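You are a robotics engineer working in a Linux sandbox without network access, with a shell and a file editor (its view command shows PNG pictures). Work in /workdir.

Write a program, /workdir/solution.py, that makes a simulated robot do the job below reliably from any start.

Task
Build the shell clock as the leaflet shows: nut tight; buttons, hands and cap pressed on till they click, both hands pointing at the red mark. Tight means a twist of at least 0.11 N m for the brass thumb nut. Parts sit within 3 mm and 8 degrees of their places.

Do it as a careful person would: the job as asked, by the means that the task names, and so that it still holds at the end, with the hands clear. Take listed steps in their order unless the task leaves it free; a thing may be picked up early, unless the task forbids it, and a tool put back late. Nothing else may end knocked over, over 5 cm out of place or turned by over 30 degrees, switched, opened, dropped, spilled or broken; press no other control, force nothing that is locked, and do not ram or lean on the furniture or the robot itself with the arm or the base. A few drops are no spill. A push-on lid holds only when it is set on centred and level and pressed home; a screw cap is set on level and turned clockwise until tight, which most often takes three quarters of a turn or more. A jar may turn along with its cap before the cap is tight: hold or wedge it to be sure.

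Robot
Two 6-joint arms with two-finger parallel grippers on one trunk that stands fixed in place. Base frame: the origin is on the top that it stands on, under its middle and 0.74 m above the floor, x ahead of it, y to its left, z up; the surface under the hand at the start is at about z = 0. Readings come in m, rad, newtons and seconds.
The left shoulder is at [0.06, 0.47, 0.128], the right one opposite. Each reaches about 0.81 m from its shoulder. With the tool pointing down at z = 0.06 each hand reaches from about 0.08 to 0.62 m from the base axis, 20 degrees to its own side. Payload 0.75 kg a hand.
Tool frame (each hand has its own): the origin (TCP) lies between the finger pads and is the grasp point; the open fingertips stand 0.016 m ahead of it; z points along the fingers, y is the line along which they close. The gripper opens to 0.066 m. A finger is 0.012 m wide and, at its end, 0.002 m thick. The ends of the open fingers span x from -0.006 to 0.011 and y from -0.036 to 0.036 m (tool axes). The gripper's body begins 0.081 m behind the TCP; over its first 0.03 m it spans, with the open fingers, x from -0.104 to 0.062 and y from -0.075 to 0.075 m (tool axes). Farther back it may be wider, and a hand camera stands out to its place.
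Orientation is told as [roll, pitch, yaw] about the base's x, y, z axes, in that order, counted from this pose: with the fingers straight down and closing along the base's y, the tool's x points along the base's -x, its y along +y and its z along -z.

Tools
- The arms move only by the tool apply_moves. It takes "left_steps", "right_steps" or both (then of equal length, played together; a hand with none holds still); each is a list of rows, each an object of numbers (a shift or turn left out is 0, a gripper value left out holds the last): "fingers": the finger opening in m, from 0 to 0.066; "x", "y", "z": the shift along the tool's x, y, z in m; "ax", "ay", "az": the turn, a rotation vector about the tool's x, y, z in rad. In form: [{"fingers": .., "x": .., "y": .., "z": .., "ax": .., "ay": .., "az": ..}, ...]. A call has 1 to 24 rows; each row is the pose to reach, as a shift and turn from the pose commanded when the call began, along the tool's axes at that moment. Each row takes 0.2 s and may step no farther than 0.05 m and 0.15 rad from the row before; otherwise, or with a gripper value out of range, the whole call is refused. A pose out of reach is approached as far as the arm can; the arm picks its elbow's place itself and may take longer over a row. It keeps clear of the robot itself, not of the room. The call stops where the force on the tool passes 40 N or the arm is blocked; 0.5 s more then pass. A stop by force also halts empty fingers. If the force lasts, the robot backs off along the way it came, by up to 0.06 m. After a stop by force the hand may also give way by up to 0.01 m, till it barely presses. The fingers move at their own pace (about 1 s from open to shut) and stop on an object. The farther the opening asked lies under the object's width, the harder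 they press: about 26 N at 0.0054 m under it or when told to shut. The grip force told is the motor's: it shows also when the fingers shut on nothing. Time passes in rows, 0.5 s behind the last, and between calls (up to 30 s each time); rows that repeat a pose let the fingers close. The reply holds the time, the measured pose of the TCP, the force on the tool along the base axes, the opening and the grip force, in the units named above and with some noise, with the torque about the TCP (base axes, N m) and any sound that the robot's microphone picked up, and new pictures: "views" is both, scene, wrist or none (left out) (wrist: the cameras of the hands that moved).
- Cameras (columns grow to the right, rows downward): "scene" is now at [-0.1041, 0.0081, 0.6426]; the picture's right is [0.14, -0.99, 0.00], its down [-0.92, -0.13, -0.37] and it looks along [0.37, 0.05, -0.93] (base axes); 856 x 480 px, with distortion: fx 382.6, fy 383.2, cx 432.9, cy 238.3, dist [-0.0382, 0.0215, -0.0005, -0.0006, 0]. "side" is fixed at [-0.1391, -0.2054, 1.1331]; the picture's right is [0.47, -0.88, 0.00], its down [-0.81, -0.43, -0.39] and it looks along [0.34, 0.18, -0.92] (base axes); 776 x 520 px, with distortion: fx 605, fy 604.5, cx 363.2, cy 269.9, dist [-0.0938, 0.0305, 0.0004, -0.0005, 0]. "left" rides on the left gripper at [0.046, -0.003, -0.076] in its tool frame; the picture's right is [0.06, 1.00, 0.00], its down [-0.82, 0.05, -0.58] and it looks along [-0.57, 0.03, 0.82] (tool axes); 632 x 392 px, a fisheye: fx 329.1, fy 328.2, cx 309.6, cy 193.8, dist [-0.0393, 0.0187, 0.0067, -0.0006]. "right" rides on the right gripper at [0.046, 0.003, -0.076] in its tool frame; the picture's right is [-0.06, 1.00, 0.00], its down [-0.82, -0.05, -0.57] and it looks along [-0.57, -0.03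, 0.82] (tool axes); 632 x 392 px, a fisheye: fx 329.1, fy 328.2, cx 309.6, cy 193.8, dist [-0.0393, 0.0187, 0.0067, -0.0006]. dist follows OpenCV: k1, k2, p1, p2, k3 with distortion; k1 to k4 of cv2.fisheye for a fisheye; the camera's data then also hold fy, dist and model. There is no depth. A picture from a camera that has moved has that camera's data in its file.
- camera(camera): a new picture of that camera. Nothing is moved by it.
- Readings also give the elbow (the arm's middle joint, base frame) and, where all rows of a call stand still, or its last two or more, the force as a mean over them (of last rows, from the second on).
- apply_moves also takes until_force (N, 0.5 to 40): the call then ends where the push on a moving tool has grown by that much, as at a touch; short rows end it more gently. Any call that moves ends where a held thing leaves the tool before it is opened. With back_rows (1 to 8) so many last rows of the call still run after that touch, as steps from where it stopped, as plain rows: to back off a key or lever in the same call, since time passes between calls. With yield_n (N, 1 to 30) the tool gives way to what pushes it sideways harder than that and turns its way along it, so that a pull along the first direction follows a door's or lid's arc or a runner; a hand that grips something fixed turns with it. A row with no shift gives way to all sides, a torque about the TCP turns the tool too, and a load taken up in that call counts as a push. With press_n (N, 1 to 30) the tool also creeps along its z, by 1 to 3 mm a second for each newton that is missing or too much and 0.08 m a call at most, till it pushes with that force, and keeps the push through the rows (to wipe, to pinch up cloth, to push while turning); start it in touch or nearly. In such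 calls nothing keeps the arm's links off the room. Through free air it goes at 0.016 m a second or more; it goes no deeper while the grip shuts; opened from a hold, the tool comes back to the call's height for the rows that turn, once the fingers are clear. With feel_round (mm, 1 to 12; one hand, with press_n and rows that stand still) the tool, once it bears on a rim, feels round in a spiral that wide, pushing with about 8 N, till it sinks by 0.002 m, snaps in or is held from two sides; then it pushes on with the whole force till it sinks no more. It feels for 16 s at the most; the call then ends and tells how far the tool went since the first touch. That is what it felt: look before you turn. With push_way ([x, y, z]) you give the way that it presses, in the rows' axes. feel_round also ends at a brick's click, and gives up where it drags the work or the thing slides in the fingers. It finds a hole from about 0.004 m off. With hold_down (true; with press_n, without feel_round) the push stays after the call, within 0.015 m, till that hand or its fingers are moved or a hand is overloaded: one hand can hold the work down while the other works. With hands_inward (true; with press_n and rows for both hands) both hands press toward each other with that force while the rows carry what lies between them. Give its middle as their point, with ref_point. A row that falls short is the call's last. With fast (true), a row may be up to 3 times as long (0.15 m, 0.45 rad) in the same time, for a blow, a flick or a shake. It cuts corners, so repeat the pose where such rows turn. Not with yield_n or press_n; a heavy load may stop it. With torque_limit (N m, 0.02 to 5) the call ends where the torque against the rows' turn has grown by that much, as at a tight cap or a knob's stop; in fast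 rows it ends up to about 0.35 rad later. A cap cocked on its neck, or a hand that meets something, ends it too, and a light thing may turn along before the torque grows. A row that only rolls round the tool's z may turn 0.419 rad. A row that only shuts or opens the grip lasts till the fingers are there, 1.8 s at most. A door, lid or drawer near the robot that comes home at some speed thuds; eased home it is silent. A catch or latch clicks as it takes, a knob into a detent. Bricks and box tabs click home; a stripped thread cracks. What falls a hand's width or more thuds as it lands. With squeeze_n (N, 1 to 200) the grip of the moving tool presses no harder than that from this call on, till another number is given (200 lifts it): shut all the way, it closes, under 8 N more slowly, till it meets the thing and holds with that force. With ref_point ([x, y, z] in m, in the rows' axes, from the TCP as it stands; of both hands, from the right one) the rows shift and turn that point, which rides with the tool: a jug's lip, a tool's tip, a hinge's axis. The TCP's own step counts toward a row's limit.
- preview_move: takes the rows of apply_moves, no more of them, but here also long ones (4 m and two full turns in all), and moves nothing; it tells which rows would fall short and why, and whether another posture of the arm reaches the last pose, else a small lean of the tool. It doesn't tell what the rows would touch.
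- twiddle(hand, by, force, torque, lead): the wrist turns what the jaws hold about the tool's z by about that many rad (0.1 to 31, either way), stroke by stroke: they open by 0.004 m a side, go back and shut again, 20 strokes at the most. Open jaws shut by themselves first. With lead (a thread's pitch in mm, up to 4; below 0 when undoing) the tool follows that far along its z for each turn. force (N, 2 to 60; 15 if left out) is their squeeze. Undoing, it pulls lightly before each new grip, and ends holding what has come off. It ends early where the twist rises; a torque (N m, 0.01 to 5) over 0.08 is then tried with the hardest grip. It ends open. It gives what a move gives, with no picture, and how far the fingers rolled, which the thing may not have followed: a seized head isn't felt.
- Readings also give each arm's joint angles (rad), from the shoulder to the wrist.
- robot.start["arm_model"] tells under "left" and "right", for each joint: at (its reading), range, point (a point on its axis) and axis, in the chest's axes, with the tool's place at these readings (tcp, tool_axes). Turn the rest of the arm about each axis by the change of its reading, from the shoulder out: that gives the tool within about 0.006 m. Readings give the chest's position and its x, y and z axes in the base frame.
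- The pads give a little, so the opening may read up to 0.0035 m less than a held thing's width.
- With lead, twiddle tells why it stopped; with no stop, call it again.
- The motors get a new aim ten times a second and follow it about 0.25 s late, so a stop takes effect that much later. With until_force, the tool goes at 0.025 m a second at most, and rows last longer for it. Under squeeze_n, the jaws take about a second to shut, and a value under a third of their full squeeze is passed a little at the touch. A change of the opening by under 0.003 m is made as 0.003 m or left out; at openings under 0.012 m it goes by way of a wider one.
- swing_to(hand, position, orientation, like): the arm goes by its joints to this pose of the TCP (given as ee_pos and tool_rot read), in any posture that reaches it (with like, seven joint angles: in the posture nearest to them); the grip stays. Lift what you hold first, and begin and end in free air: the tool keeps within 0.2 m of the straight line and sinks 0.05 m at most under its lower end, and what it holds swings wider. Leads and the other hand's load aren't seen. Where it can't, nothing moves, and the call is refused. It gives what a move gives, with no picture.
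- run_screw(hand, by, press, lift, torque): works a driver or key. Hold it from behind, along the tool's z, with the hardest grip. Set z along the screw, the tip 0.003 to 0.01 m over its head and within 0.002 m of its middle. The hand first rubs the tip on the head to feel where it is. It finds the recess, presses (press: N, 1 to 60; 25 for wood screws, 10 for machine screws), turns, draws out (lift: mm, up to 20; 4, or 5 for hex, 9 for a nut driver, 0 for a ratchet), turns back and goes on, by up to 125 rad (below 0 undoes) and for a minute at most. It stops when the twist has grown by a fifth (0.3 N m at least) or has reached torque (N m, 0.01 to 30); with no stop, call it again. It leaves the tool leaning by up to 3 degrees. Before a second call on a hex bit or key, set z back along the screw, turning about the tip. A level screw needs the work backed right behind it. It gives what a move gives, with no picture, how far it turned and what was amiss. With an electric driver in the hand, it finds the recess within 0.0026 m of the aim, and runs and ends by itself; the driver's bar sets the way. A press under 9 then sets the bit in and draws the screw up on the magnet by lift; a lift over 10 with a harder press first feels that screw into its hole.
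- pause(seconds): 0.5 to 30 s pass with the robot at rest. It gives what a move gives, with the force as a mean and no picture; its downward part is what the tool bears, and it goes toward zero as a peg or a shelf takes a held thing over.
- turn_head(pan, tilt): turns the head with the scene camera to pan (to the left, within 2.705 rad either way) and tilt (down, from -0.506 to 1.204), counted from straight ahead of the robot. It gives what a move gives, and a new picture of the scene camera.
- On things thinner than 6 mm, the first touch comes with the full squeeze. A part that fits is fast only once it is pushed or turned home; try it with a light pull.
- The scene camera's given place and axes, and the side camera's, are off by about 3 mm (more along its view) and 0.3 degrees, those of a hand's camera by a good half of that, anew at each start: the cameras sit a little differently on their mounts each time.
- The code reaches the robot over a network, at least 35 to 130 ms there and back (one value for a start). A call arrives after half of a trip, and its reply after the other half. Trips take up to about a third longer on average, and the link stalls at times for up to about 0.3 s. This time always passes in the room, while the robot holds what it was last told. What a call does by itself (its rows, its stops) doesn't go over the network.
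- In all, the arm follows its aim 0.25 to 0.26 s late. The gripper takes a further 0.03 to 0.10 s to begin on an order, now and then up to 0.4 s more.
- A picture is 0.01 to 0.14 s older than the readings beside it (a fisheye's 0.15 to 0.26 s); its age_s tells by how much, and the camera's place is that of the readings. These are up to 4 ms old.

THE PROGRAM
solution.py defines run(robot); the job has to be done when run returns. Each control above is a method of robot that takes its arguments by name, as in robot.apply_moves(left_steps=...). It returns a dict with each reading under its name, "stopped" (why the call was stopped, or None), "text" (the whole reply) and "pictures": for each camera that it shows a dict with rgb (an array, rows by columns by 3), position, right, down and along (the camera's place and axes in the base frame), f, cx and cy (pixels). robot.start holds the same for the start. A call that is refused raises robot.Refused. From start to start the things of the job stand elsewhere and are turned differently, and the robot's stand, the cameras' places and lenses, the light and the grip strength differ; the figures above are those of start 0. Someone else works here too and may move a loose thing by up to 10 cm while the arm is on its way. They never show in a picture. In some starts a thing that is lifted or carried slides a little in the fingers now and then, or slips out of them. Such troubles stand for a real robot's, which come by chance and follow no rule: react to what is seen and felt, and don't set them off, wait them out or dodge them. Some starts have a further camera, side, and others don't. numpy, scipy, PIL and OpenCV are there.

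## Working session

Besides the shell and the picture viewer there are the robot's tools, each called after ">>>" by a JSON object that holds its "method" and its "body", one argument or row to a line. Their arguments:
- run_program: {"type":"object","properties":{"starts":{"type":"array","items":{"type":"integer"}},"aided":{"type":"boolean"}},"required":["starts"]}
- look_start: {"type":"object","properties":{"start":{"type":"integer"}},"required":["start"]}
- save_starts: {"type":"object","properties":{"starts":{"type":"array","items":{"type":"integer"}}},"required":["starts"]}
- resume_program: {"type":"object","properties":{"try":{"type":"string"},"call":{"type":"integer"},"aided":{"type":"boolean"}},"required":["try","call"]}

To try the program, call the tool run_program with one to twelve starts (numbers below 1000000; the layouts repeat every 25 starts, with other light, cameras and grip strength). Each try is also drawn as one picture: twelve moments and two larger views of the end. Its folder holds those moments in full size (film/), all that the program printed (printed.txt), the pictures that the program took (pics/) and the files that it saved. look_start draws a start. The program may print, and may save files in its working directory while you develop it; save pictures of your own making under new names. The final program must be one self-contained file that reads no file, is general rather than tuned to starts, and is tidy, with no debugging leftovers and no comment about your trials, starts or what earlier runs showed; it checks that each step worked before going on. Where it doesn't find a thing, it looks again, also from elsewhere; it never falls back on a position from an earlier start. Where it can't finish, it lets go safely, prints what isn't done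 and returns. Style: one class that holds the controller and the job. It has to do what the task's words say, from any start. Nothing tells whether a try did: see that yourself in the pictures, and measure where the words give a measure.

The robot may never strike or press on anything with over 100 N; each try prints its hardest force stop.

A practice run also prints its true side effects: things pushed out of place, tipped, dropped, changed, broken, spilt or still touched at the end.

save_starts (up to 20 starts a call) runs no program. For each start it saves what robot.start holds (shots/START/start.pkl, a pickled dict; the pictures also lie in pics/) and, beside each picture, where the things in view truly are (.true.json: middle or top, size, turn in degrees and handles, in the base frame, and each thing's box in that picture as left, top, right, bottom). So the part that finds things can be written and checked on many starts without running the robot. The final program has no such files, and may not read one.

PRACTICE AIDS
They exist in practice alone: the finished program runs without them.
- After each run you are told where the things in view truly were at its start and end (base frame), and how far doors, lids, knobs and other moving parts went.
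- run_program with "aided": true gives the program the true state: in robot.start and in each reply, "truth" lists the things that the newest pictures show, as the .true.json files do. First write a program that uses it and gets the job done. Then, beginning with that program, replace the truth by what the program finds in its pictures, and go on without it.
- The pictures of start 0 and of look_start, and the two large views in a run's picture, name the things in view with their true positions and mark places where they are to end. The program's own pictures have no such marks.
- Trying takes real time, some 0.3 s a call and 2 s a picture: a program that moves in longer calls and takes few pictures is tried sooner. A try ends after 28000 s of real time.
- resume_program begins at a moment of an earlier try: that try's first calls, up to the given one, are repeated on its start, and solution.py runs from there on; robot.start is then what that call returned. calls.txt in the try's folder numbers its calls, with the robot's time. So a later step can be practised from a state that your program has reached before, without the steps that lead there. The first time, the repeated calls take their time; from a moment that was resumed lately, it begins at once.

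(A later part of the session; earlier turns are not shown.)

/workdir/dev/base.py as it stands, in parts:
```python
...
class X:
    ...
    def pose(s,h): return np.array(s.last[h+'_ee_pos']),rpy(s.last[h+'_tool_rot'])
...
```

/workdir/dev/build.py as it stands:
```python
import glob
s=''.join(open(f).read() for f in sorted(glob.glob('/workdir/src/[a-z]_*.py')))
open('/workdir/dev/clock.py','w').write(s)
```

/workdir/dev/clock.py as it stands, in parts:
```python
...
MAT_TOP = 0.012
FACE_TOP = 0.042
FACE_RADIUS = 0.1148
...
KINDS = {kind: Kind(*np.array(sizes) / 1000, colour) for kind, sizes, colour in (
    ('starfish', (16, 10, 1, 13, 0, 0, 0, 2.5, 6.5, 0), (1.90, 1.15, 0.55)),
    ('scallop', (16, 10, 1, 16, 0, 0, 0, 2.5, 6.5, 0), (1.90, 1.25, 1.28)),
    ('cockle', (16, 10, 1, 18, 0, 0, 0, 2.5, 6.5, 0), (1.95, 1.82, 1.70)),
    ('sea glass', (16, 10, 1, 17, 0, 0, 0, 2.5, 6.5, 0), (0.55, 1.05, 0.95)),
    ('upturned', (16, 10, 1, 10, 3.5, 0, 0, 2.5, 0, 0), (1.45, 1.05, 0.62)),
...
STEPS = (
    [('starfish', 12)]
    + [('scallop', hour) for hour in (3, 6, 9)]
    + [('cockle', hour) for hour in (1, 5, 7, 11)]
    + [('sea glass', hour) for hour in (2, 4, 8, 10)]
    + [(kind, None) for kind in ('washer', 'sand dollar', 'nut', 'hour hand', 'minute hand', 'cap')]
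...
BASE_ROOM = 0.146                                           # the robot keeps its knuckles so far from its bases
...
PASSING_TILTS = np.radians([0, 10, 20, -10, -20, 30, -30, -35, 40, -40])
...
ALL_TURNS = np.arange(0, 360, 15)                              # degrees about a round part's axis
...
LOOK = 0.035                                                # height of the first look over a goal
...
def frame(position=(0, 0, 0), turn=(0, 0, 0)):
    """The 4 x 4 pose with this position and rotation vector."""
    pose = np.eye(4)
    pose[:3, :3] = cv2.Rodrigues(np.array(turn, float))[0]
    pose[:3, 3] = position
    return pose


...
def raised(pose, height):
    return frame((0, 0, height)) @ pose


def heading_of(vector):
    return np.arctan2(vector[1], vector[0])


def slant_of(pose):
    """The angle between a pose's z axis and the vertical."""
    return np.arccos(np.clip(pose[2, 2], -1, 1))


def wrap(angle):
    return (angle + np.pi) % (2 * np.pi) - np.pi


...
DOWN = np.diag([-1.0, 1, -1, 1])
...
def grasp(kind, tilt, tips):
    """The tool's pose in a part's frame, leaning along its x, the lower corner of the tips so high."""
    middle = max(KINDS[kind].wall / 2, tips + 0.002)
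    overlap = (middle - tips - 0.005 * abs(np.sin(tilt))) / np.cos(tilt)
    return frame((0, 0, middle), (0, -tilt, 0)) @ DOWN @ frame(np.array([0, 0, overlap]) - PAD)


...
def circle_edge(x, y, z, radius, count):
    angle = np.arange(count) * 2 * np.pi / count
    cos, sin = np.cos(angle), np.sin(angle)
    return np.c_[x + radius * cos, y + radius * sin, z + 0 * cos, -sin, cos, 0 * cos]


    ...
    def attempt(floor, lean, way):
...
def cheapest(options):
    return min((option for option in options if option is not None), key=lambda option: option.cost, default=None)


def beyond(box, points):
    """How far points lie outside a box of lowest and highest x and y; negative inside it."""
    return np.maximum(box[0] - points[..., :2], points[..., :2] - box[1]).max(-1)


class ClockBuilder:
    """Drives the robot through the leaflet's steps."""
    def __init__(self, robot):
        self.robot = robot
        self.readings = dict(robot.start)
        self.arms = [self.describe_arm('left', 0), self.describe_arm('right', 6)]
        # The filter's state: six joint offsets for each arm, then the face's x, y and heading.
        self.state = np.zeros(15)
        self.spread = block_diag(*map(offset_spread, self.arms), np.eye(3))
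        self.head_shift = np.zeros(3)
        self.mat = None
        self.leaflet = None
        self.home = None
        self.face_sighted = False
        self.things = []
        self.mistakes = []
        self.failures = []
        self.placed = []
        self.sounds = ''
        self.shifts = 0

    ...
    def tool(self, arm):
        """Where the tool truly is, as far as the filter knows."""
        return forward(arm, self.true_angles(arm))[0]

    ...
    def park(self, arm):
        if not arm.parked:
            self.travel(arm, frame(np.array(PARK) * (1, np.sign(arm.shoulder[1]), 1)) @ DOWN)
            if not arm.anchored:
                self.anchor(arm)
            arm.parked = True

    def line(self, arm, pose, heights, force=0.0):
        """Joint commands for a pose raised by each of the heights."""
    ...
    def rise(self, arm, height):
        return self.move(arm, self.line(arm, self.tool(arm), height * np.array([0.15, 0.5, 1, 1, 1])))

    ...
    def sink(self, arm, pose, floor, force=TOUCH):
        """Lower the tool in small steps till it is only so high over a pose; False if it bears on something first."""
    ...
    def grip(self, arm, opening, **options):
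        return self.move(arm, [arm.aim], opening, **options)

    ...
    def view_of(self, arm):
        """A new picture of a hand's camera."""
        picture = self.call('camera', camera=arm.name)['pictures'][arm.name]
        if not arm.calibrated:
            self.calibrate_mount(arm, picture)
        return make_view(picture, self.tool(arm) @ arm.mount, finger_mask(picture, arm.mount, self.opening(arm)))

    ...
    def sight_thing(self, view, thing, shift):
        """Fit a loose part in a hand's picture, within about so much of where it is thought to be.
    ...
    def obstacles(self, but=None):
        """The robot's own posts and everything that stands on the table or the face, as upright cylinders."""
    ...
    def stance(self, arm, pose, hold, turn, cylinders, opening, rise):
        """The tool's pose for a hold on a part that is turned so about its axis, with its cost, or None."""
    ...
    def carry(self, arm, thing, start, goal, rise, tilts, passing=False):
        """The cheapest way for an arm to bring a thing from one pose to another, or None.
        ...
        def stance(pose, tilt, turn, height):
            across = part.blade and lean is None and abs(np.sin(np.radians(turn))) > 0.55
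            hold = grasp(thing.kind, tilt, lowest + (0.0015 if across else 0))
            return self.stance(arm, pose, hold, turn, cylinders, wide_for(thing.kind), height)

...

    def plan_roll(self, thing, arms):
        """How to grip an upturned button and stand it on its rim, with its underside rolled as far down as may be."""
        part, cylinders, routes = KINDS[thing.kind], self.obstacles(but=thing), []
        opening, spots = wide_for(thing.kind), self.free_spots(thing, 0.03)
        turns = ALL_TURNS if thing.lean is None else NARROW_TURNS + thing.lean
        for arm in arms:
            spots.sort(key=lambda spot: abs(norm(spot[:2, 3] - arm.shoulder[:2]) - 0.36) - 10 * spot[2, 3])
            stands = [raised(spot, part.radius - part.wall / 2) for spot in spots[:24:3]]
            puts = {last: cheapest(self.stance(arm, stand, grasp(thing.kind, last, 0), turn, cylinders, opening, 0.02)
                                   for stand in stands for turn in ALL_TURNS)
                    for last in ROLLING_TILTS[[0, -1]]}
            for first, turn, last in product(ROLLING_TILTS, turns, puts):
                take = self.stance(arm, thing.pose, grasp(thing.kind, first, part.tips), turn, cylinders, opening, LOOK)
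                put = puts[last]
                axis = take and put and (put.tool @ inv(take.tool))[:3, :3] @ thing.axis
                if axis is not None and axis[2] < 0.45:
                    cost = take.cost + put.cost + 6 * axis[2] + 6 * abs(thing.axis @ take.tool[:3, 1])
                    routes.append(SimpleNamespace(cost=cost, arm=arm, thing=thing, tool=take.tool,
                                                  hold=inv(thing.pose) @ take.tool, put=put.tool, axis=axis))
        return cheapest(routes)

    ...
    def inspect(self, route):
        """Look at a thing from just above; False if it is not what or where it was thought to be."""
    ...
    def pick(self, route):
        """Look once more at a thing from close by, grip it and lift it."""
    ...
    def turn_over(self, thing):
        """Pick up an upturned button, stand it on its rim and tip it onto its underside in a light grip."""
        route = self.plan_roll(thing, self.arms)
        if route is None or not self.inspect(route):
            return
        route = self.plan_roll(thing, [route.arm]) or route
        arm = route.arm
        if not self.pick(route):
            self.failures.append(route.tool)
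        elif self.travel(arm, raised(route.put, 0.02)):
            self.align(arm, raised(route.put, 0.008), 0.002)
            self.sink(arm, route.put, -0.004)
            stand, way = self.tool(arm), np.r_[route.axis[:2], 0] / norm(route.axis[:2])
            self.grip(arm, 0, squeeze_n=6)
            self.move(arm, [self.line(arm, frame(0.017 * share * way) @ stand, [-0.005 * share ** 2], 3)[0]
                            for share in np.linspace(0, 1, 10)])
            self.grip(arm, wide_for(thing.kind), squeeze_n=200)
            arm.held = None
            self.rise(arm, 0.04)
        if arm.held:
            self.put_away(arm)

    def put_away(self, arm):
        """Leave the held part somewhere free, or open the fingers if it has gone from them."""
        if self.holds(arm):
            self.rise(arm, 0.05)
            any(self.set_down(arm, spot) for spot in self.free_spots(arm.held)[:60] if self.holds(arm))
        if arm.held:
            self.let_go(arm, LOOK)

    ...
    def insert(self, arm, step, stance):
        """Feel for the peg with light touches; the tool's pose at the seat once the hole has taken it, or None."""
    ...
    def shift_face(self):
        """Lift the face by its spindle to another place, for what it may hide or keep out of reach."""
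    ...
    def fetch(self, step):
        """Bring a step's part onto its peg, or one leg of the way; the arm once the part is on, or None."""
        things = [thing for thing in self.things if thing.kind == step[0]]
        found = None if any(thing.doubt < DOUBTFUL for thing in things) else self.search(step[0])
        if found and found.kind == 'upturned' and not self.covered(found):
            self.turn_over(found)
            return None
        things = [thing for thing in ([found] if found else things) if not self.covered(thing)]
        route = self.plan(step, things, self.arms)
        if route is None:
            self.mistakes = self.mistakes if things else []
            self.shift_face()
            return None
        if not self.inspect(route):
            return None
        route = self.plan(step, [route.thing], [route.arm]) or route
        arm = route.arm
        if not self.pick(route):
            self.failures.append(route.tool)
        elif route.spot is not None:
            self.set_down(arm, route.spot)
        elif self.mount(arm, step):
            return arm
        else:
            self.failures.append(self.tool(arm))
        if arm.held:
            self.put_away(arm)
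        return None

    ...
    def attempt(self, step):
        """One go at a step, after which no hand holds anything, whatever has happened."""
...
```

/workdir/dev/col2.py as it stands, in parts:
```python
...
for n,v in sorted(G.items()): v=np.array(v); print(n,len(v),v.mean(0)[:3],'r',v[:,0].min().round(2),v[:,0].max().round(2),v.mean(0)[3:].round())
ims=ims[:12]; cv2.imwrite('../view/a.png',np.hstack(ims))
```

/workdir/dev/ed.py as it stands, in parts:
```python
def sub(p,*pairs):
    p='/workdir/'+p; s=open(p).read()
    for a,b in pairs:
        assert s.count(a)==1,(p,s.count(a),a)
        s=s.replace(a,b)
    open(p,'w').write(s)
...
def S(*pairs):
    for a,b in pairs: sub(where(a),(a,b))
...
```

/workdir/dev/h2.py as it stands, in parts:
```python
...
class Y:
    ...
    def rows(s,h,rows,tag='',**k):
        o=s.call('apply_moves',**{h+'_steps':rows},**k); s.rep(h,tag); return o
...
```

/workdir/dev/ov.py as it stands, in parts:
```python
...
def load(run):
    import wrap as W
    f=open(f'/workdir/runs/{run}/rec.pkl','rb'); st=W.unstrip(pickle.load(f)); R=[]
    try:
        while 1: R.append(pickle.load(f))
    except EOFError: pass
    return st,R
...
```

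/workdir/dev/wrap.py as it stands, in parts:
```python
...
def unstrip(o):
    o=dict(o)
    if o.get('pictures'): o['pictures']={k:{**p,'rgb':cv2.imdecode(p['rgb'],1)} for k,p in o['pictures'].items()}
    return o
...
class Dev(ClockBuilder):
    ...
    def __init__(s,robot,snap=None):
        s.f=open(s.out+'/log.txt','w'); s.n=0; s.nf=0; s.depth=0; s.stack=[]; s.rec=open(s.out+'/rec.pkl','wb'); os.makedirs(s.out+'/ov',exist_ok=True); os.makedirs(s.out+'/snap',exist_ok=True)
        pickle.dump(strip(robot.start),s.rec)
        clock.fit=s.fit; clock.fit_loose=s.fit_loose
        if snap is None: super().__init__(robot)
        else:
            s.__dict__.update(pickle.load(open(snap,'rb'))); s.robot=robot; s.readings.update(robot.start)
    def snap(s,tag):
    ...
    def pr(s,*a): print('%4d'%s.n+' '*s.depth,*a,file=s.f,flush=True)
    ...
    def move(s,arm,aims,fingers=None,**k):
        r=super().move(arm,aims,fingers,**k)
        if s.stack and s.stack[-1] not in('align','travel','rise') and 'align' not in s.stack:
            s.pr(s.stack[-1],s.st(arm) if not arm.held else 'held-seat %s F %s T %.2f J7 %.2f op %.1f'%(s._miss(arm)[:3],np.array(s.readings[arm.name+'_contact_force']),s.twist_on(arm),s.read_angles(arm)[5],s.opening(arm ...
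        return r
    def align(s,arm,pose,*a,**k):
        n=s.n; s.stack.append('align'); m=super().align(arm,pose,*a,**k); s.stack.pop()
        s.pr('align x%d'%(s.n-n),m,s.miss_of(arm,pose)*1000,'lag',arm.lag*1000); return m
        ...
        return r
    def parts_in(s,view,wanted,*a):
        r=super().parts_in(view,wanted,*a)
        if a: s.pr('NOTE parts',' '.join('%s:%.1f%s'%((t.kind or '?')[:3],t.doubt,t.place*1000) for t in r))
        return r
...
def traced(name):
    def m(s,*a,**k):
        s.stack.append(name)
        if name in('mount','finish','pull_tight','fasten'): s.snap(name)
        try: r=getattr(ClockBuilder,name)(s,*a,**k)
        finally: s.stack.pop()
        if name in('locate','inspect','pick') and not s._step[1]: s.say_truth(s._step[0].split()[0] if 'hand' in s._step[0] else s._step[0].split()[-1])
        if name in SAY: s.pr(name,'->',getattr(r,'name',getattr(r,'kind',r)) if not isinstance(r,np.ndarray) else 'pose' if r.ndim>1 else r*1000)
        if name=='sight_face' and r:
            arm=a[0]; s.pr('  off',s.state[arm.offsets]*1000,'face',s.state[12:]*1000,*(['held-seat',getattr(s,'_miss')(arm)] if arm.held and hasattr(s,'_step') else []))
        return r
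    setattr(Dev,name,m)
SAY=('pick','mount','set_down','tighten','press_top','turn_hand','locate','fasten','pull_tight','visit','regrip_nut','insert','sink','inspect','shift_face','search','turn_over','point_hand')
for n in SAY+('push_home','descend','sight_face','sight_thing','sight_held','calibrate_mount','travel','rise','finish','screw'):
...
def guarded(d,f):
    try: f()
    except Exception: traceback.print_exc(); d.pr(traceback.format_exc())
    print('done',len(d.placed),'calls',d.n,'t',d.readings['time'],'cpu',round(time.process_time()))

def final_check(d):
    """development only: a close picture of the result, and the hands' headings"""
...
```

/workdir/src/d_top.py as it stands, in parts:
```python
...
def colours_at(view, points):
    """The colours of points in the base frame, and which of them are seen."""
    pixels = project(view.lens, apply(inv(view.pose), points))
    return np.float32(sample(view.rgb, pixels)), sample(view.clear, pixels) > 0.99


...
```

```bash
cd /workdir/dev; cat > t_mat.py <<'E'
import sys,glob,pickle; from ov import *; import wrap as W
np.set_printoptions(precision=1,suppress=True,linewidth=200)
for run in sys.argv[1:]:
    sn=sorted(glob.glob('/workdir/runs/%s/snap/*'%run))
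    a,b=[pickle.load(open(f,'rb')) for f in (sn[1],sn[-1])]
    print(run,a['mat'].ravel()*1000,b['mat'].ravel()*1000,np.diff(b['mat'],axis=0)*1000,b['head_shift']*1000)
E
python t_mat.py $(ls ../runs | grep "^02[45]_"); sed -n 1,400p ../src/c_vision.py
```

```text
024_start29 [ 182.5 -424.7  516.5  311.3] [ 181.4 -421.4  515.4  314.6] [[334.0 736.0]] [-4.6  4.6  0.0]
024_start40 [ 130.8 -377.6  468.8  360.4] [ 134.1 -378.0  472.1  360.0] [[338.0 738.0]] [ 6.1 -2.0  0.0]
024_start43 [ 179.5 -468.4  513.5  261.6] [ 179.5 -472.0  513.5  258.0] [[334.0 730.0]] [ -0.5 -10.0   0.0]
024_start53 [ 176.1 -422.6  508.1  311.4] [ 180.3 -423.3  512.3  310.7] [[332.0 734.0]] [ 8.3 -3.3  0.0]
024_start58 [ 130.9 -368.8  464.9  365.2] [ 134.1 -374.0  468.1  360.0] [[334.0 734.0]] [ 2.1 -6.0  0.0]
024_start74 [  83.4 -369.3  415.4  360.7] [  86.7 -375.2  418.7  354.8] [[332.0 730.0]] [ 6.7 -7.2  0.0]
025_start41 [ 130.3 -424.3  462.3  307.7] [ 134.1 -425.4  466.1  306.6] [[332.0 732.0]] [6.1 0.6 0.0]
025_start42 [ 181.2 -325.4  521.2  416.6] [ 180.7 -326.0  520.7  416.0] [[340.0 742.0]] [-7.3 -2.0  0.0]
025_start48 [ 129.0 -375.5  463.0  362.5] [ 128.9 -376.9  462.9  361.1] [[334.0 738.0]] [-5.1 -0.9  0.0]
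025_start51 [ 178.4 -321.7  512.4  412.3] [ 177.6 -316.6  511.6  417.4] [[334.0 734.0]] [-2.4  3.4  0.0]
025_start52 [ 130.1 -328.2  468.1  411.8] [ 129.7 -328.1  467.7  411.9] [[338.0 740.0]] [-8.3  1.9  0.0]
025_start55 [ 177.6 -425.2  511.6  308.8] [ 174.7 -425.5  508.7  308.5] [[334.0 734.0]] [-5.3  4.5  0.0]
025_start63 [ 180.2 -424.7  516.2  311.3] [ 180.8 -425.8  516.8  310.2] [[336.0 736.0]] [0.8 0.2 0.0]
025_start75 [  73.8 -373.5  415.8  368.5] [  73.5 -374.0  415.5  368.0] [[342.0 742.0]] [-4.5 -0.0  0.0]

# ---------------------------------------------------------------- outlines
# An outline is an array of points on a thing's visible edges, each with the edge's direction.

def circle_edge(x, y, z, radius, count):
    angle = np.arange(count) * 2 * np.pi / count
    cos, sin = np.cos(angle), np.sin(angle)
    return np.c_[x + radius * cos, y + radius * sin, z + 0 * cos, -sin, cos, 0 * cos]


def straight_edges(corners, spacing):
    edges = []
    for start, end in zip(corners[:-1], corners[1:]):
        count = max(1, int(norm(end - start) / spacing))
        edges += [np.r_[start + (end - start) * (i + 0.5) / count, end - start] for i in range(count)]
    return np.array(edges)


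def cylinder_edge(eye, x, y, foot, top, radius, count):
    """The silhouette of an upright cylinder: near side of the foot, far side of the top, flanks."""
    edge = circle_edge(x, y, top, radius, count)
    toward = eye[:2] - (x, y)
    edge[(edge[:, :2] - (x, y)) @ toward > radius ** 2, 2] = foot
    if norm(toward) * (top - foot) > 0.003 * abs(eye[2] - foot) and norm(toward) > 1.5 * radius:
        for side in (-1, 1):
            angle = heading_of(toward) + side * np.arccos(radius / norm(toward))
            flank = np.array([[x + radius * np.cos(angle), y + radius * np.sin(angle), z] for z in (foot, top)])
            edge = np.vstack([edge, straight_edges(flank, 0.002)])
    return edge


def part_outline(kind, eye):
    """A part's silhouette, the near rim of its top, its hole and its blade."""
    part = KINDS[kind]
    rim = circle_edge(0, 0, part.wall - part.bevel, part.radius, 40)
    edges = [cylinder_edge(eye, 0, 0, part.bevel, part.wall - part.bevel, part.radius, 56),
             rim[(rim[:, :2] @ eye[:2] / part.radius - part.radius) * part.wall > 0.0008 * eye[2]]]
    if part.hole:
        edges.append(circle_edge(0, 0, part.height, part.hole, 16))
    for side in (-1, 1) if part.blade else ():
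        corners = np.array([(along, side * half_width, 0.001) for along, half_width in BLADES[kind]])
        edges.append(straight_edges(corners, 0.002))
    return np.vstack(edges)


def loose_outline(kind, eye):
    """A part's outline with the rim of its shell, which is often the clearer edge."""
    shell = [circle_edge(0, 0, 0.0105, SHELL_RADII[kind], 48)] if kind in SHELL_RADII else []
    return np.vstack([part_outline(kind, eye)] + shell)


def peg_place(hour):
    """A peg's x and y in the face's frame, whose x points at the red mark."""
    return PEG_CIRCLE * np.cos(hour * np.pi / 6), -PEG_CIRCLE * np.sin(hour * np.pi / 6)


def face_outline(placed, eye):
    """The rim, the pegs and the spindle, with the parts that are on them."""
    edges = [cylinder_edge(eye, 0, 0, -FACE_THICKNESS, 0, FACE_RADIUS, 180)]
    taken = {hour: kind for kind, hour in placed}
    for hour in range(1, 13):
        if hour in taken:
            button = KINDS[taken[hour]]
            edges.append(cylinder_edge(eye, *peg_place(hour), button.bevel, button.wall - button.bevel, button.radius, 24))
        else:
            edges.append(cylinder_edge(eye, *peg_place(hour), 0, PEG_HEIGHT, PEG_RADIUS, 12))
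    return np.vstack(edges)


def finger_corners(opening, side):
    return (FINGER + (0, opening / 2, 0)) * (1, side, 1)


def finger_outline(opening):
    return np.vstack([straight_edges(finger_corners(opening, side), 0.0015) for side in (-1, 1)])


# ---------------------------------------------------------------- pictures

def project(lens, points):
    """The pixels of points that are given in the camera's frame."""
    x, y, z = np.moveaxis(points, -1, 0)
    k = lens['dist']
    if lens['model'] == 'fisheye':
        radius = np.hypot(x, y) + 1e-12
        angle = np.minimum(np.arctan2(radius, z), 1.5)
        scale = angle * np.polyval([k[3], k[2], k[1], k[0], 1], angle ** 2) / radius
        x, y = x * scale, y * scale
    else:
        x, y = x / np.maximum(z, 1e-3), y / np.maximum(z, 1e-3)
        square = np.minimum(x * x + y * y, 4)
        scale = np.polyval([k[4], k[1], k[0], 1], square)
        x, y = (x * scale + 2 * k[2] * x * y + k[3] * (square + 2 * x * x),
                y * scale + k[2] * (square + 2 * y * y) + 2 * k[3] * x * y)
    return np.stack([x * lens['f'] + lens['cx'], y * lens['fy'] + lens['cy']], -1)


def camera_frame(picture):
    return frame_of_axes(picture['position'], [picture[axis] for axis in ('right', 'down', 'along')])


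def sample(image, pixels):
    """The image's values at an array of pixels; zero outside it."""
    flat = np.float32(pixels).reshape(-1, pixels.shape[-2], 2)
    values = cv2.remap(image, flat, None, cv2.INTER_LINEAR)
    return values.reshape(pixels.shape[:-1] + image.shape[2:])


def lab_of(rgb):
    return cv2.cvtColor(np.float32(np.clip(rgb, 0, 255)) / 255, cv2.COLOR_RGB2Lab) * np.float32([1, 1.3, 1.3])


def gradients(rgb):
    lab = cv2.GaussianBlur(lab_of(rgb), (0, 0), 0.8)
    return [cv2.Sobel(lab, cv2.CV_32F, dx, 1 - dx, ksize=3, scale=1 / 8) for dx in (1, 0)]


def edge_maps(slopes, count, full):
    """For so many directions, how clearly (0 to 1) an edge runs across each at every pixel."""
    across, down = slopes
    xx, xy, yy = (across * across).sum(2), (across * down).sum(2), (down * down).sum(2)
    total = xx + yy + 1e-6
    strength = np.minimum(np.sqrt(total) / full, 1)
    angles = np.arange(count) * np.pi / count
    return np.float32([strength * ((xx * c * c + 2 * xy * c * s + yy * s * s) / total) ** 2
                       for c, s in zip(np.cos(angles), np.sin(angles))])


def make_view(picture, pose, clear):
    """A picture made ready for fitting: its camera's pose, and the pixels that nothing hides."""
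    slopes = gradients(picture['rgb'])
    coarse = np.array([cv2.GaussianBlur(cv2.dilate(edges, np.ones((3, 3))), (0, 0), 1.5)
                       for edges in edge_maps(slopes, 8, 4)])
    return SimpleNamespace(lens=picture, rgb=picture['rgb'], pose=pose, clear=clear, slopes=slopes, coarse=coarse)


def sight_lines(view, outline, pose):
    """The outline's visible pixels, their normals, and how they move as the pose takes a small step."""
    edge = outline(inv(pose)[:3, 3])
    pixels = project(view.lens, apply(pose, edge[:, :3]))
    seen = sample(view.clear, pixels) > 0.99 if len(edge) else []
    edge, pixels = edge[seen], pixels[seen]
    steps = [edge[:, 3:]] + list(np.eye(3)) + [np.cross(axis, edge[:, :3]) for axis in np.eye(3)]
    moves = [(project(view.lens, apply(pose, edge[:, :3] + 1e-6 * step)) - pixels) / 1e-6 for step in steps]
    normals = moves[0][:, ::-1] * (1, -1) / (norm(moves[0], axis=1, keepdims=True) + 1e-9)
    return pixels, normals, np.stack(moves[1:], -1)


def nearest_edges(view, pixels, normals, reach):
    """For each pixel, how far along its normal the likeliest edge lies, and how far to trust it."""
    offsets = np.arange(-reach, reach + 0.01, 0.5)
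    line = pixels[:, None] + normals[:, None] * offsets[:, None]
    slope = sum(sample(view.slopes[i], line) * normals[:, i, None, None] for i in (0, 1))
    strength = norm(slope, axis=2) * (sample(view.clear, line) > 0.99)
    before, at, after = strength[:, :-2], strength[:, 1:-1], strength[:, 2:]
    peaks = (at >= before) & (at > after) & (before > 0) & (after > 0)
    merit = peaks * (np.minimum(at, 8) + 0.1 * at) * np.exp(-0.85 * (offsets[1:-1] / reach) ** 2)
    rows, best = np.arange(len(pixels)), merit.argmax(1)
    before, at, after = before[rows, best], at[rows, best], after[rows, best]
    shift = 0.25 * (before - after) / np.minimum(before - 2 * at + after, -1e-6)
    return offsets[best + 1] + np.clip(shift, -0.5, 0.5), np.clip((at - 1) / 2, 0, 1) * peaks[rows, best]


def refine(view, outline, expected, spread, step, reaches):
    """Pull an outline onto the picture's edges, starting one step from its expected pose."""
    prior = inv(spread)
    for reach in reaches:
        pixels, normals, moves = sight_lines(view, outline, expected @ frame(step[:3], step[3:]))
        if len(pixels) < 12:
            return SimpleNamespace(score=0, merit=-np.inf)
        offsets, trust = nearest_edges(view, pixels, normals, reach)
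        slopes = np.einsum('ni,nij->nj', normals, moves)
        misses = offsets
        for _ in range(4):
            weights = 2 * trust / (1 + (4 * misses / reach) ** 2)
            information = slopes.T @ (slopes * weights[:, None]) + prior
            change = np.linalg.solve(information, slopes.T @ (weights * offsets) - prior @ step)
            misses = offsets - slopes @ change
        step = step + change
    matches = np.sum(trust * np.exp(-misses ** 2 / 2))
    return SimpleNamespace(pose=expected @ frame(step[:3], step[3:]), step=step, spread=inv(information),
                           score=matches / max(len(pixels), 24), count=len(pixels),
                           merit=matches - 0.4 * len(pixels) - 0.3 * step @ prior @ step)


def best_of(fits):
    return max(fits, key=lambda found: found.merit)


def fit(view, outline, expected, spread):
    """The pose, in the camera's frame, at which an outline lies best on the picture's edges.

    The spread is the covariance of a step, in the thing's own frame, from the expected pose.
    The result's score is the share of the visible outline that found an edge.
    """
    pixels, normals, moves = sight_lines(view, outline, expected)
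    if len(pixels) < 12:
        return SimpleNamespace(score=0, merit=-np.inf)
    steps = 1.3 * np.random.default_rng(0).normal(size=(3000, 6)) @ np.linalg.cholesky(spread).T
    every = 1 + len(pixels) // 120
    shifts = np.einsum('nij,kj->kni', moves[::every], steps)
    places = np.clip(np.int32(np.rint(pixels[::every] + shifts)), 0, np.array(view.clear.shape[::-1]) - 1)
    columns, rows = places[..., 0], places[..., 1]
    directions = np.int32(np.rint(heading_of(normals[::every].T) * 8 / np.pi)) % 8
    merits = (view.coarse[directions, rows, columns] * view.clear[rows, columns]).mean(1)
    starts = [np.zeros(6)]
    for _ in range(5):
        best = merits.argmax()
        starts.append(steps[best])
        merits[norm(shifts - shifts[best], axis=2).mean(1) < 4] = -1
    return best_of(refine(view, outline, expected, spread, start, (8, 6, 4, 3, 3)) for start in starts)


def finger_mask(lens, mount, opening):
    """One where a hand camera looks past its fingers, zero elsewhere."""
    height, width = lens['rgb'].shape[:2]
    columns, rows = np.meshgrid(np.arange(width) - lens['cx'], np.arange(height) - lens['cy'])
    clear = np.float32(np.hypot(columns, rows) < 1.04 * lens['f'])
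    for side, border in ((-1, 0), (1, width)):
        corners = finger_corners(opening, side)
        edge = project(lens, apply(inv(mount), straight_edges(corners, 0.001)[:, :3]))
        shape = np.vstack([[[border, edge[0, 1] - 6]], edge, [[edge[-1, 0], height], [border, height]]])
        cv2.fillPoly(clear, [np.int32(np.rint(shape))], 0)
    return cv2.erode(clear, np.ones((7, 7)), borderValue=0)


def without(view, points):
    """The view with the hull of some points, given in the camera's frame, hidden."""
    hidden = np.zeros(view.clear.shape, np.uint8)
    cv2.fillConvexPoly(hidden, cv2.convexHull(np.int32(np.rint(project(view.lens, points)))), 1)
    return SimpleNamespace(**{**vars(view), 'clear': view.clear * (1 - cv2.dilate(hidden, np.ones((9, 9))))})


def pattern_of(view, kind, pose):
    """The edges on a part's top as a unit vector, which stays the same while the part rests in the picture."""
    part = KINDS[kind]
    rings = [circle_edge(0, 0, part.wall, radius, 72)[:, :3] for radius in part.radius * np.linspace(0.2, 0.85, 16)]
    pixels = project(view.lens, apply(pose, np.array(rings)))
    slopes = np.dstack([sample(slope, pixels)[..., 0] for slope in view.slopes])
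    slopes /= norm(slopes, axis=2, keepdims=True) + 1
    return slopes.ravel() / (norm(slopes) + 1e-9)


def along_ray(eye, point, height):
    """Where the ray from an eye through a point is at this height."""
    return eye + (point - eye) * (eye[2] - height) / (eye[2] - point[2])


def fit_loose(view, thing, floors, leaning, shift):
    """Fit a thing that lies about so far from where it was last seen, level on one of some floors or perhaps leaning.

    Returns its pose in the base frame, or None. How high a part lies is known better from
    its floor than from its size in the picture. Each floor's height comes with a function
    that tells how far a place lies off that floor.
    """
    part, outline = KINDS[thing.kind], partial(loose_outline, thing.kind)
    middle, fits = frame((0, 0, part.wall / 2)), []

    def height_at(lean):
        on_shell = 0.012 if thing.kind == 'upturned' else 0
        return max(part.radius * np.sin(lean) + part.wall / 2 * abs(np.cos(lean)), on_shell)

    def attempt(floor, lean, way):
        place = along_ray(thing.eye, (thing.pose @ middle)[:3, 3], floor + height_at(lean))
        pose = level(*place, heading_of(thing.pose[:3, 0])) @ frame(turn=(lean * np.cos(way), lean * np.sin(way), 0))
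        tilt = 0.1 if lean else 0.02
        spread = spread_of(shift, shift, 0.002 if lean else 0.001, tilt, tilt, 20 * shift)
        found = fit(view, outline, inv(view.pose) @ pose @ inv(middle), spread)
        if found.score:
            found.floor, found.middle = floor, view.pose @ found.pose @ middle
            found.merit -= 8 if lean else 3000 * max(0, floors[floor](found.middle[:3, 3]) - 0.005)
            if not lean or slant_of(found.middle) > LEAST_LEAN:
                fits.append(found)

    for floor in floors:
        attempt(floor, 0, 0)
    if leaning and not any(found.score > 0.85 for found in fits):
        for lean, way in product((0.3, 0.65), np.arange(8) * np.pi / 4):
            attempt(min(floors), lean, way)
    if not fits or best_of(fits).score < (0.5 if best_of(fits).floor else 0.4):
        return None
    floor, pose = best_of(fits).floor, best_of(fits).middle
    height = floor + height_at(slant_of(pose))
    height = np.clip(pose[2, 3], height - 0.001, height + 0.0015 + 0.015 * slant_of(pose))
    pose[:3, 3] = along_ray(view.pose[:3, 3], pose[:3, 3], height)
    return pose @ inv(middle)
```

```bash
cd /workdir/dev; cat ed.py; sed -n 955,1100p ../runs/025_start51/log.txt | grep -v "fit \|  off" | cut -c1-170 | awk 'NR<14 || NR>60' | head -60; tail -5 ../runs/025_start51/log.txt | cut -c1-200
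```

```text
def sub(p,*pairs):
    p='/workdir/'+p; s=open(p).read()
    for a,b in pairs:
        assert s.count(a)==1,(p,s.count(a),a)
        s=s.replace(a,b)
    open(p,'w').write(s)
def between(p,a,b,new):
    p='/workdir/'+p; s=open(p).read(); i=s.index(a); j=s.index(b,i+1) if b else len(s)
    open(p,'w').write(s[:i]+new+s[j:])
import glob
def where(a):
    fs=[f[9:] for f in sorted(glob.glob('/workdir/src/*.py')) if a in open(f).read()]
    assert len(fs)==1,(fs,a); return fs[0]
def S(*pairs):
    for a,b in pairs: sub(where(a),(a,b))
def B(a,b,new): between(where(a),a,b,new)
 756 locate -> [-0.2 -0.1  0.3 10.5 -9.0  1.5]
 756 fasten -> True
 756 STEP ('hour hand', None) True
 758 survey True face [333.9  67.7   4.8] min:2.3 cap:2.1 ?:inf ?:inf ?:inf
 758 PLAN ('minute hand', None) t=1419 right cost 2.2 at [ 379.7 -221.7   12.0] turn -99 tilt 15 spot None cpu 0.1
 760 align x1 True [-1.7 -0.1 -2.5] lag [-0.8  9.6 15.7  3.6 -7.1 -0.9]
 761 inspect -> True
 761 replan ('minute hand', None) t=1428 right cost 2.2 at [ 375.9 -219.6   13.3] turn -92 tilt 15 spot None cpu 0.1
 764 align x2 True [ 0.5  0.0 -0.5] lag [-1.4 10.0  9.8 -3.4 -5.6  4.3]
 766 align x1 True [ 0.3 -0.6 -0.7] lag [-1.4 10.0  9.8 -3.4 -5.6  4.3]
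 767 sink tip [ 376.5 -220.2   17.0] F [0.4 0.4 1.7] T 0.02 op 27.8/0 
 768 sink tip [ 376.5 -220.3   15.7] F [0.9 0.1 1.2] T 0.03 op 27.8/0 
 768 sink -> True
 831 sink held-seat [ 1.7 -0.1 15.7] F [3.4 7.9 7.4] T 0.04 J7 0.74 op 14.1 
 831 sink -> False
 834 descend held-seat [-0.5 -0.1 12.4] F [3.2 8.3 1.0] T 0.04 J7 0.74 op 14.1 
 835 sink held-seat [-0.1 -0.3 10.1] F [3.4 6.7 2.3] T 0.01 J7 0.74 op 14.1 
 836 sink held-seat [-0.2 -0.3  8.9] F [2.9 8.2 5.6] T 0.03 J7 0.74 op 14.1 
 837 sink held-seat [-0.2 -0.2  8.9] F [2.8 7.4 5.6] T 0.07 J7 0.74 op 14.1 
 838 sink held-seat [-0.2 -0.4  8.7] F [2.1 6.2 8.4] T 0.02 J7 0.75 op 14.1 
 838 sink -> False
 841 descend held-seat [ 0.3 -0.7 12.3] F [4.8 9.7 1.7] T 0.04 J7 0.75 op 14.1 
 842 sink held-seat [ 0.0 -0.3  9.8] F [4.1 8.4 1.7] T 0.02 J7 0.75 op 14.1 
 843 sink held-seat [-0.2 -0.1  9.0] F [2.6 9.3 3.6] T 0.01 J7 0.75 op 14.1 
 844 sink held-seat [-0.1 -0.2  9.0] F [2.7 8.1 4.9] T 0.05 J7 0.75 op 14.1 
 845 sink held-seat [-0.1 -0.2  9.0] F [1.9 6.2 6.3] T 0.02 J7 0.76 op 14.1 
 846 sink held-seat [-0.1 -0.1  9.0] F [1.2 3.1 5.8] T -0.07 J7 0.76 op 14.1 
 847 sink held-seat [-0.2 -0.1  9.0] F [0.2 3.6 8.4] T -0.02 J7 0.76 op 14.1 
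 847 sink -> False
 850 descend held-seat [-0.0  0.8 16.4] F [3.1 8.2 1.5] T 0.04 J7 0.74 op 14.1 
 851 sink held-seat [-0.2  0.3 14.5] F [2.7 9.2 4.9] T 0.02 J7 0.74 op 14.1 
 852 sink held-seat [-0.5  0.2 11.0] F [0.6 2.6 0.6] T 0.01 J7 0.75 op 14.1 
 853 sink held-seat [-0.4  0.1  9.8] F [0.6 2.7 0.9] T 0.01 J7 0.75 op 14.1 
 854 sink held-seat [ 0.1 -0.2  9.3] F [1.4 6.5 6.2] T 0.01 J7 0.75 op 14.1 
 855 sink held-seat [-0.0 -0.2  9.3] F [0.9 5.0 7.4] T 0.06 J7 0.75 op 14.1 
 855 sink -> False
 858 descend held-seat [ 1.0  0.5 15.7] F [3.5 7.8 2.1] T 0.07 J7 0.76 op 13.9 
 859 sink held-seat [ 1.4  1.1 15.7] F [2.9 8.0 4.0] T 0.04 J7 0.76 op 13.9 
 860 sink held-seat [ 1.4  1.1 15.8] F [3.2 8.3 5.7] T -0.02 J7 0.76 op 13.9 
 861 sink held-seat [ 1.7  1.3 15.8] F [2.4 8.8 7.5] T 0.02 J7 0.76 op 13.9 
 861 sink -> False
 862 insert -> None
 862 mount -> False
 866 align x2 True [-0.3  0.1  1.4] lag [ -2.0   3.8  19.9  -7.3 -11.2   0.9]
 867 sink held-seat [-134.9  -66.9  -57.2] F [ 0.3 -1.6  1.8] T 0.02 J7 2.53 op 13.9 
 868 sink held-seat [-134.8  -66.4  -58.4] F [1.4 2.9 2.7] T 0.02 J7 2.53 op 13.9 
 869 sink held-seat [-134.7  -66.7  -59.5] F [-0.2  2.6  3.6] T 0.04 J7 2.53 op 13.9 
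 870 sink held-seat [-134.7  -66.7  -59.8] F [-0.3 -2.4  4.7] T 0.05 J7 2.53 op 13.9 
 871 sink held-seat [-134.6  -66.8  -59.8] F [-0.7 -0.7  6.9] T 0.03 J7 2.53 op 13.9 
 871 sink -> False
 872 set_down held-seat [-135.4  -67.0  -61.2] F [-0.4 -2.2  5.6] T -0.06 J7 2.53 op 22.7 
 873 set_down -> True
 873 STEP ('minute hand', None) False
 875 survey True face [334.0  67.3   4.7] min:1.9 cap:2.0 ?:inf ?:inf ?:inf
 875 PLAN ('minute hand', None) t=1609 left cost 0.3 at [202.3  -0.0  12.0] turn -102 tilt 0 spot None cpu 0.1
 877 align x1 True [0.8 0.4 3.1] lag [-2.7  7.1  7.3  0.5  3.4 -0.5]
 962 fit 305 sight_face 0.85 n299 [-0.2  0.2 -0.1 -0.1  0.2 -0.2]
 962   off [-10.9  14.5 -14.1 -39.9  70.4 -15.9] face [333.4  68.3   4.6]
 962 fit 306  0.58 n70 [-0.4 -0.2  1.5 11.3 -7.4  0.0]
 962 fit 307  0.59 n69 [ -0.8  -0.3  -2.0  11.9 -26.1   0.0]
 962 NOTE final cap [-0.4 -0.2  1.5 11.3 -7.4  0.0]
```

```bash
cd /workdir; python - <<'E'
import cv2,numpy as np,glob
ims=[]
for f in sorted(glob.glob('runs/025_*/final.png')):
    im=cv2.imread(f); h=im.shape[0]; im=im[:,:h].copy(); im=cv2.resize(im,(300,300),interpolation=cv2.INTER_AREA); cv2.putText(im,f.split('/')[1][-2:],(3,20),0,.7,(0,255,255),2); ims.append(im)
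print(len(ims))
while len(ims)%4: ims.append(ims[0]*0)
cv2.imwrite('view/a.png',np.vstack([np.hstack(ims[i:i+4]) for i in range(0,len(ims),4)]))
E
```

```text
7
```

View /workdir/view/a.png

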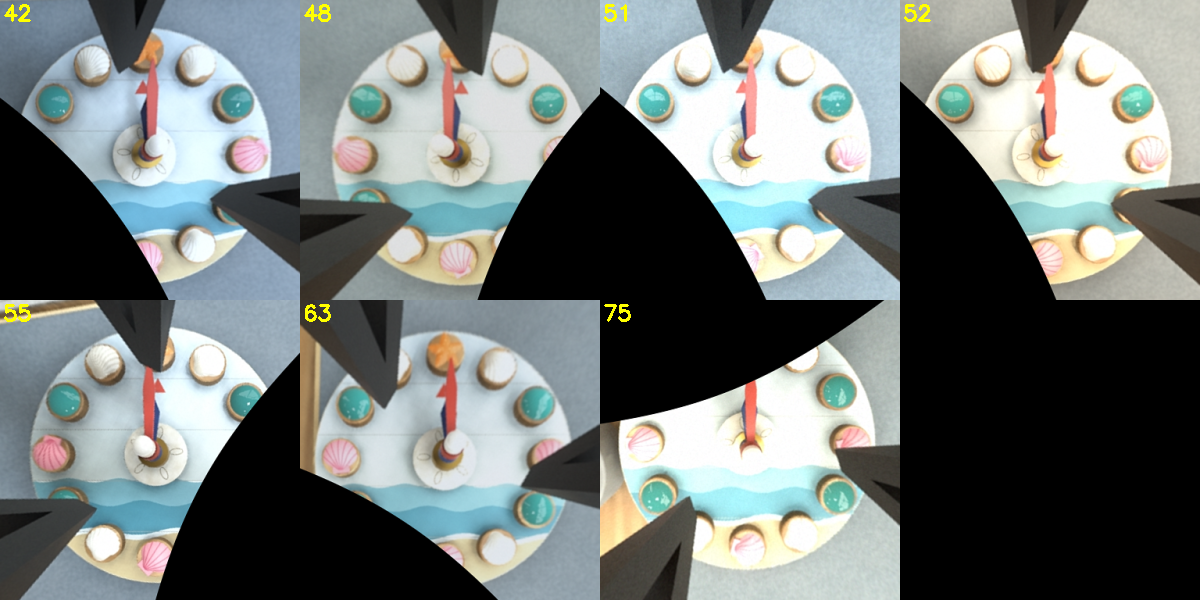

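```bash
cd /workdir; cp -r src src_ctx8; cd dev; python - <<'E'
from ed import *
S(("MAT_TOP = 0.012\n","MAT_TOP = 0.012\nMAT_BORDER = 0.006\n"),
("""    border = 0.006
    return np.array([[rows[0] - border, columns[0] - border], [rows[-1] + border, columns[-1] + border]])""",
"""    return np.array([[rows[0], columns[0]], [rows[-1], columns[-1]]]) + [[-MAT_BORDER], [MAT_BORDER]]"""),
("""    def sight_held(self, arm, view):""",
'''    def sight_mat(self, view, place):
        """Move the mat's edges beside a place to where a hand's picture shows its grey to end."""
        for side, axis in product((0, 1), (0, 1)):
            along = np.clip(place[1 - axis] + np.linspace(-0.08, 0.08, 40), *self.mat[:, 1 - axis] + (0.02, -0.02))
            grid = np.meshgrid(self.mat[side, axis] + np.linspace(-0.02, 0.02, 80), along)
            colours, seen = colours_at(view, np.dstack([grid[axis], grid[1 - axis], 0 * grid[0] + MAT_TOP]))
            shares = (colours[..., 2] > 0.8 * colours[..., 0])[seen.all(1)].mean(1)
            if abs(place[axis] - self.mat[side, axis]) < 0.05 and len(shares) > 5 and 0.1 < np.median(shares) < 0.7:
                self.mat[side, axis] += (2 * side - 1) * (0.04 * (np.median(shares) - 0.5) + MAT_BORDER)

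    def sight_held(self, arm, view):'''),
("""        before = thing.pose[:2, 3]
        if self.sight_thing(self.view_of(arm), thing, 0.004):""",
"""        before, view = thing.pose[:2, 3], self.view_of(arm)
        self.sight_mat(view, before)
        if self.sight_thing(view, thing, 0.004):"""),
)
E
python build.py; cat > t_edge.py <<'E'
import sys,glob,pickle; from ov import *; import wrap as W; from clock import *
np.set_printoptions(precision=1,suppress=True,linewidth=200)
for run in sys.argv[1:]:
    st,R=load(run); f=open('/workdir/runs/%s/loose.pkl'%run,'rb'); out=[]
    while True:
        try: d=pickle.load(f)
        except EOFError: break
        if d['shift']<0.003: continue
        pics=W.unstrip(R[d['n']-1][2]).get('pictures')
        if not pics: continue
        p=list(pics.values())[0]
        view=SimpleNamespace(lens=p,rgb=p['rgb'],pose=d['pose'],clear=np.float32(cv2.imdecode(d['clear'],0)))
        s=SimpleNamespace(mat=d['mat'].copy()); ClockBuilder.sight_mat(s,view,d['thing']['pose'][:2,3])
        ch=(s.mat-d['mat']).ravel()
        out+=[(i,s.mat.ravel()[i]*1000,ch[i]*1000) for i in np.flatnonzero(ch)]
    print(run,' | '.join('%s '%'x- y- x+ y+'.split()[i]+' '.join('%.0f(%+.0f)'%o[1:] for o in out if o[0]==i)[:70] for i in range(4)))
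E
python t_edge.py $(ls ../runs | grep "^02[45]_")
```

```text
024_start29 x- 177(-6) 176(-5) 179(-4) 176(-8) 178(-6) | y- -425(-3) -425(-4) | x+  | y+ 315(+4) 315(+3)
024_start40 x- 129(-5) 130(-4) 133(-1) | y- -378(-1) | x+  | y+ 363(+3) 361(+4)
024_start43 x- 176(-4) 175(-3) 180(+1) 177(-3) 178(-3) 178(-3) 178(-3) 178(-3) 174(-6 | y-  | x+ 519(+7) 522(+8) 518(+4) 526(+12) 519(+4) | y+ 265(+3) 267(+9) 263(+4) 262(+4) 260(+3) 265(+9)
024_start53 x- 176(-1) 179(-1) 179(-2) 177(-4) 181(-2) 178(-4) | y- -428(-5) | x+ 515(+3) | y+ 318(+7) 318(+7) 314(+3) 316(+5) 318(+7) 313(+2) 312(+2) 314(+4)
024_start58 x- 134(-1) 124(-11) 133(-2) | y- -378(-4) | x+ 462(-6) | y+ 356(-9) 360(+1) 363(+4)
024_start74 x- 86(-3) 86(-2) 89(-1) 81(-7) | y- -381(-6) | x+ 421(+6) 425(+5) | y+ 361(+5)
025_start41 x- 126(-6) 131(-4) 132(-3) 132(-3) 131(-4) 123(-11) 123(-11) 122(-12) 124 | y-  | x+ 472(+6) 472(+5) | y+ 306(-2) 312(+5) 313(+7)
025_start42 x- 174(-6) 169(-11) 177(-3) 178(-3) 179(-2) | y- -327(-1) -325(+1) | x+ 516(-5) | y+ 414(-3) 417(+3) 415(-1) 413(-2)
025_start48 x- 128(-3) 120(-10) | y-  | x+ 471(+8) 474(+11) 468(+3) 468(+3) | y+ 365(+3) 360(-2)
025_start51 x- 171(-7) 169(-8) 167(-10) 172(-6) 174(-4) | y- -321(-5) | x+ 517(+5) 512(+0) | y+ 418(+5) 427(+11) 425(+10)
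025_start52 x- 128(-3) 128(-2) | y- -326(+3) | x+ 470(+1) | y+ 413(+3) 413(+2)
025_start55 x- 172(-6) 169(-6) 172(-4) 175(-2) 173(-4) | y- -427(-2) | x+ 514(+6) 515(+6) | y+ 314(+5)
025_start63 x- 177(-4) 173(-7) | y-  | x+ 518(+1) 521(+4) 521(+4) 521(+4) | y+ 306(-6) 306(-5) 318(+7) 315(+4)
025_start75 x- 77(+3) 76(+3) 70(-3) | y- -377(-3) | x+  | y+ 366(-2)
```

```bash
cd /workdir/dev; python - <<'E'
from ed import *
S(("        self.failures = []\n","        self.failures = []\n        self.fumbles = []\n"),
("""    def plan_roll(self, thing, arms):""",
'''    def is_stuck(self, thing):
        """Whether no hand can get its fingers around a thing where it lies, or has twice failed to."""
        return (sum(norm(place - thing.pose[:2, 3]) < 0.012 for place in self.fumbles) > 1
                or not any(self.carry(arm, thing, thing.pose, thing.pose, LOOK, PASSING_TILTS, True) for arm in self.arms))

    def plan_drag(self, thing):
        """How to draw a thing to the freest place nearby with the shut fingertips on its top, or None."""
        cylinders, here = self.obstacles(but=thing), thing.pose[:3, 3]
        bodies = np.vstack([cylinders, (*self.state[12:14], FACE_RADIUS, FACE_TOP)]
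                           + [(*arm.shoulder[:2], BASE_ROOM - 0.02, 0) for arm in self.arms])

        def room(place):
            edge = beyond(self.mat, place) * (1 if here[2] < MAT_TOP / 2 else -1)
            return min(edge, *norm(bodies[:, :2] - place[:2], axis=1) - bodies[:, 2])

        shifts = sorted(circle_edge(0, 0, 0, 0.03, 24)[:, :3], key=lambda shift: -room(here + shift) - room(here + shift / 2))
        for shift, tilt in product(shifts[:6], PASSING_TILTS[:5]):
            hold = grasp(thing.kind, tilt, KINDS[thing.kind].height)
            route = cheapest(self.stance(arm, thing.pose, hold, turn, cylinders, 0, LOOK)
                             for arm, turn in product(self.arms, ALL_TURNS)
                             if self.stance(arm, frame(shift) @ thing.pose, hold, turn, cylinders, 0, LOOK))
            if route is not None:
                route.thing, route.hold, route.shift = thing, inv(thing.pose) @ route.tool, shift
                return route
        return None

    def plan_roll(self, thing, arms):'''),
("""    def put_away(self, arm):""",
'''    def drag(self, thing):
        """Draw a thing that cannot be gripped to a freer place; False if there is no way to."""
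        route, self.fumbles = None if thing.on_face else self.plan_drag(thing), []
        if route is None or not self.inspect(route):
            return False
        arm, top = route.arm, thing.pose @ route.hold
        self.grip(arm, 0)
        if self.align(arm, raised(top, 0.007), 0.001, 3) and not self.sink(arm, top, -0.004):
            stand = self.tool(arm)
            self.move(arm, [self.line(arm, frame(route.shift * share) @ stand, [0], 5)[0]
                            for share in np.linspace(0, 1, 16)])
        self.rise(arm, LOOK)
        return True

    def put_away(self, arm):'''),
("""            self.mistakes = self.mistakes if things else []
            self.shift_face()
            return None
        if not self.inspect(route):
            return None
""","""            self.mistakes = self.mistakes if things else []
            if not any(self.is_stuck(thing) and self.drag(thing) for thing in things):
                self.shift_face()
            return None
        if not self.inspect(route) or self.is_stuck(route.thing) and self.drag(route.thing):
            return None
"""),
("""        if not self.pick(route):
            self.failures.append(route.tool)
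        elif route.spot is not None:""","""        if not self.pick(route):
            self.failures.append(route.tool)
            self.fumbles.append(route.thing.pose[:2, 3])
        elif route.spot is not None:"""),
)
sub('dev/wrap.py',("'turn_over','point_hand')","'turn_over','point_hand','drag','is_stuck')"),
("            s.__dict__.update(pickle","            s.fumbles=[]; s.__dict__.update(pickle"),
("    def parts_in(s,","""    def plan_drag(s,*a):
        t=time.process_time(); r=super().plan_drag(*a)
        s.pr('NOTE drag',r and '%s cost %.1f at %s turn %d tilt %.0f shift %s'%(r.arm.name,r.cost,r.thing.pose[:3,3]*1000,np.degrees(heading_of(-r.tool[:3,0])),np.degrees(slant_of(r.hold@DOWN)),r.shift*1000),'cpu %.1f'%(time.process_time()-t))
        return r
    def parts_in(s,"""),
("        if name in SAY: s.pr","        if name in SAY and (r or name!='is_stuck'): s.pr"))
E
python build.py; cat sol_dev.py; cat > ../solution.py <<'E'
import sys; sys.path.insert(0,'/workdir/dev')
from wrap import *
def run(robot):
    d=Dev(robot,'/workdir/runs/025_start41/snap/0712_hour_hand.pkl')
    def job():
        for step in STEPS[-3:]:
            if not any(d.attempt(step) for _ in range(7)): break
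        for arm in d.arms: d.park(arm)
        final_check(d)
    guarded(d,job)
E
python - <<'E'
import sys; sys.path.insert(0,'/workdir/dev')
from wrap import *
import pickle
d=ClockBuilder.__new__(ClockBuilder); d.__dict__.update(pickle.load(open('/workdir/runs/025_start41/snap/0722_hour_hand.pkl','rb'))); d.fumbles=[]
t=[t for t in d.things if t.kind=='hour hand'][0]; d.mat[0,0]=0.123
t0=time.process_time(); print(t.pose[:3,3]*1000,d.is_stuck(t),time.process_time()-t0)
r=d.plan_drag(t); print(r.arm.name,r.cost,r.shift*1000,np.degrees(heading_of(-r.tool[:3,0])),np.degrees(slant_of(r.hold@DOWN)),time.process_time()-t0)
E
```

```text
import sys; sys.path.insert(0,'/workdir/dev')
from wrap import *
def run(robot):
    d=Dev(robot); guarded(d,lambda:(d.build(),final_check(d)))
[ 116.8 -328.3   -0.1] False 0.08697059000000007
right 1.9101010473922861 [-26.0  15.0   0.0] 57.11699886562305 10.000000000000012 0.12486910000000007
```

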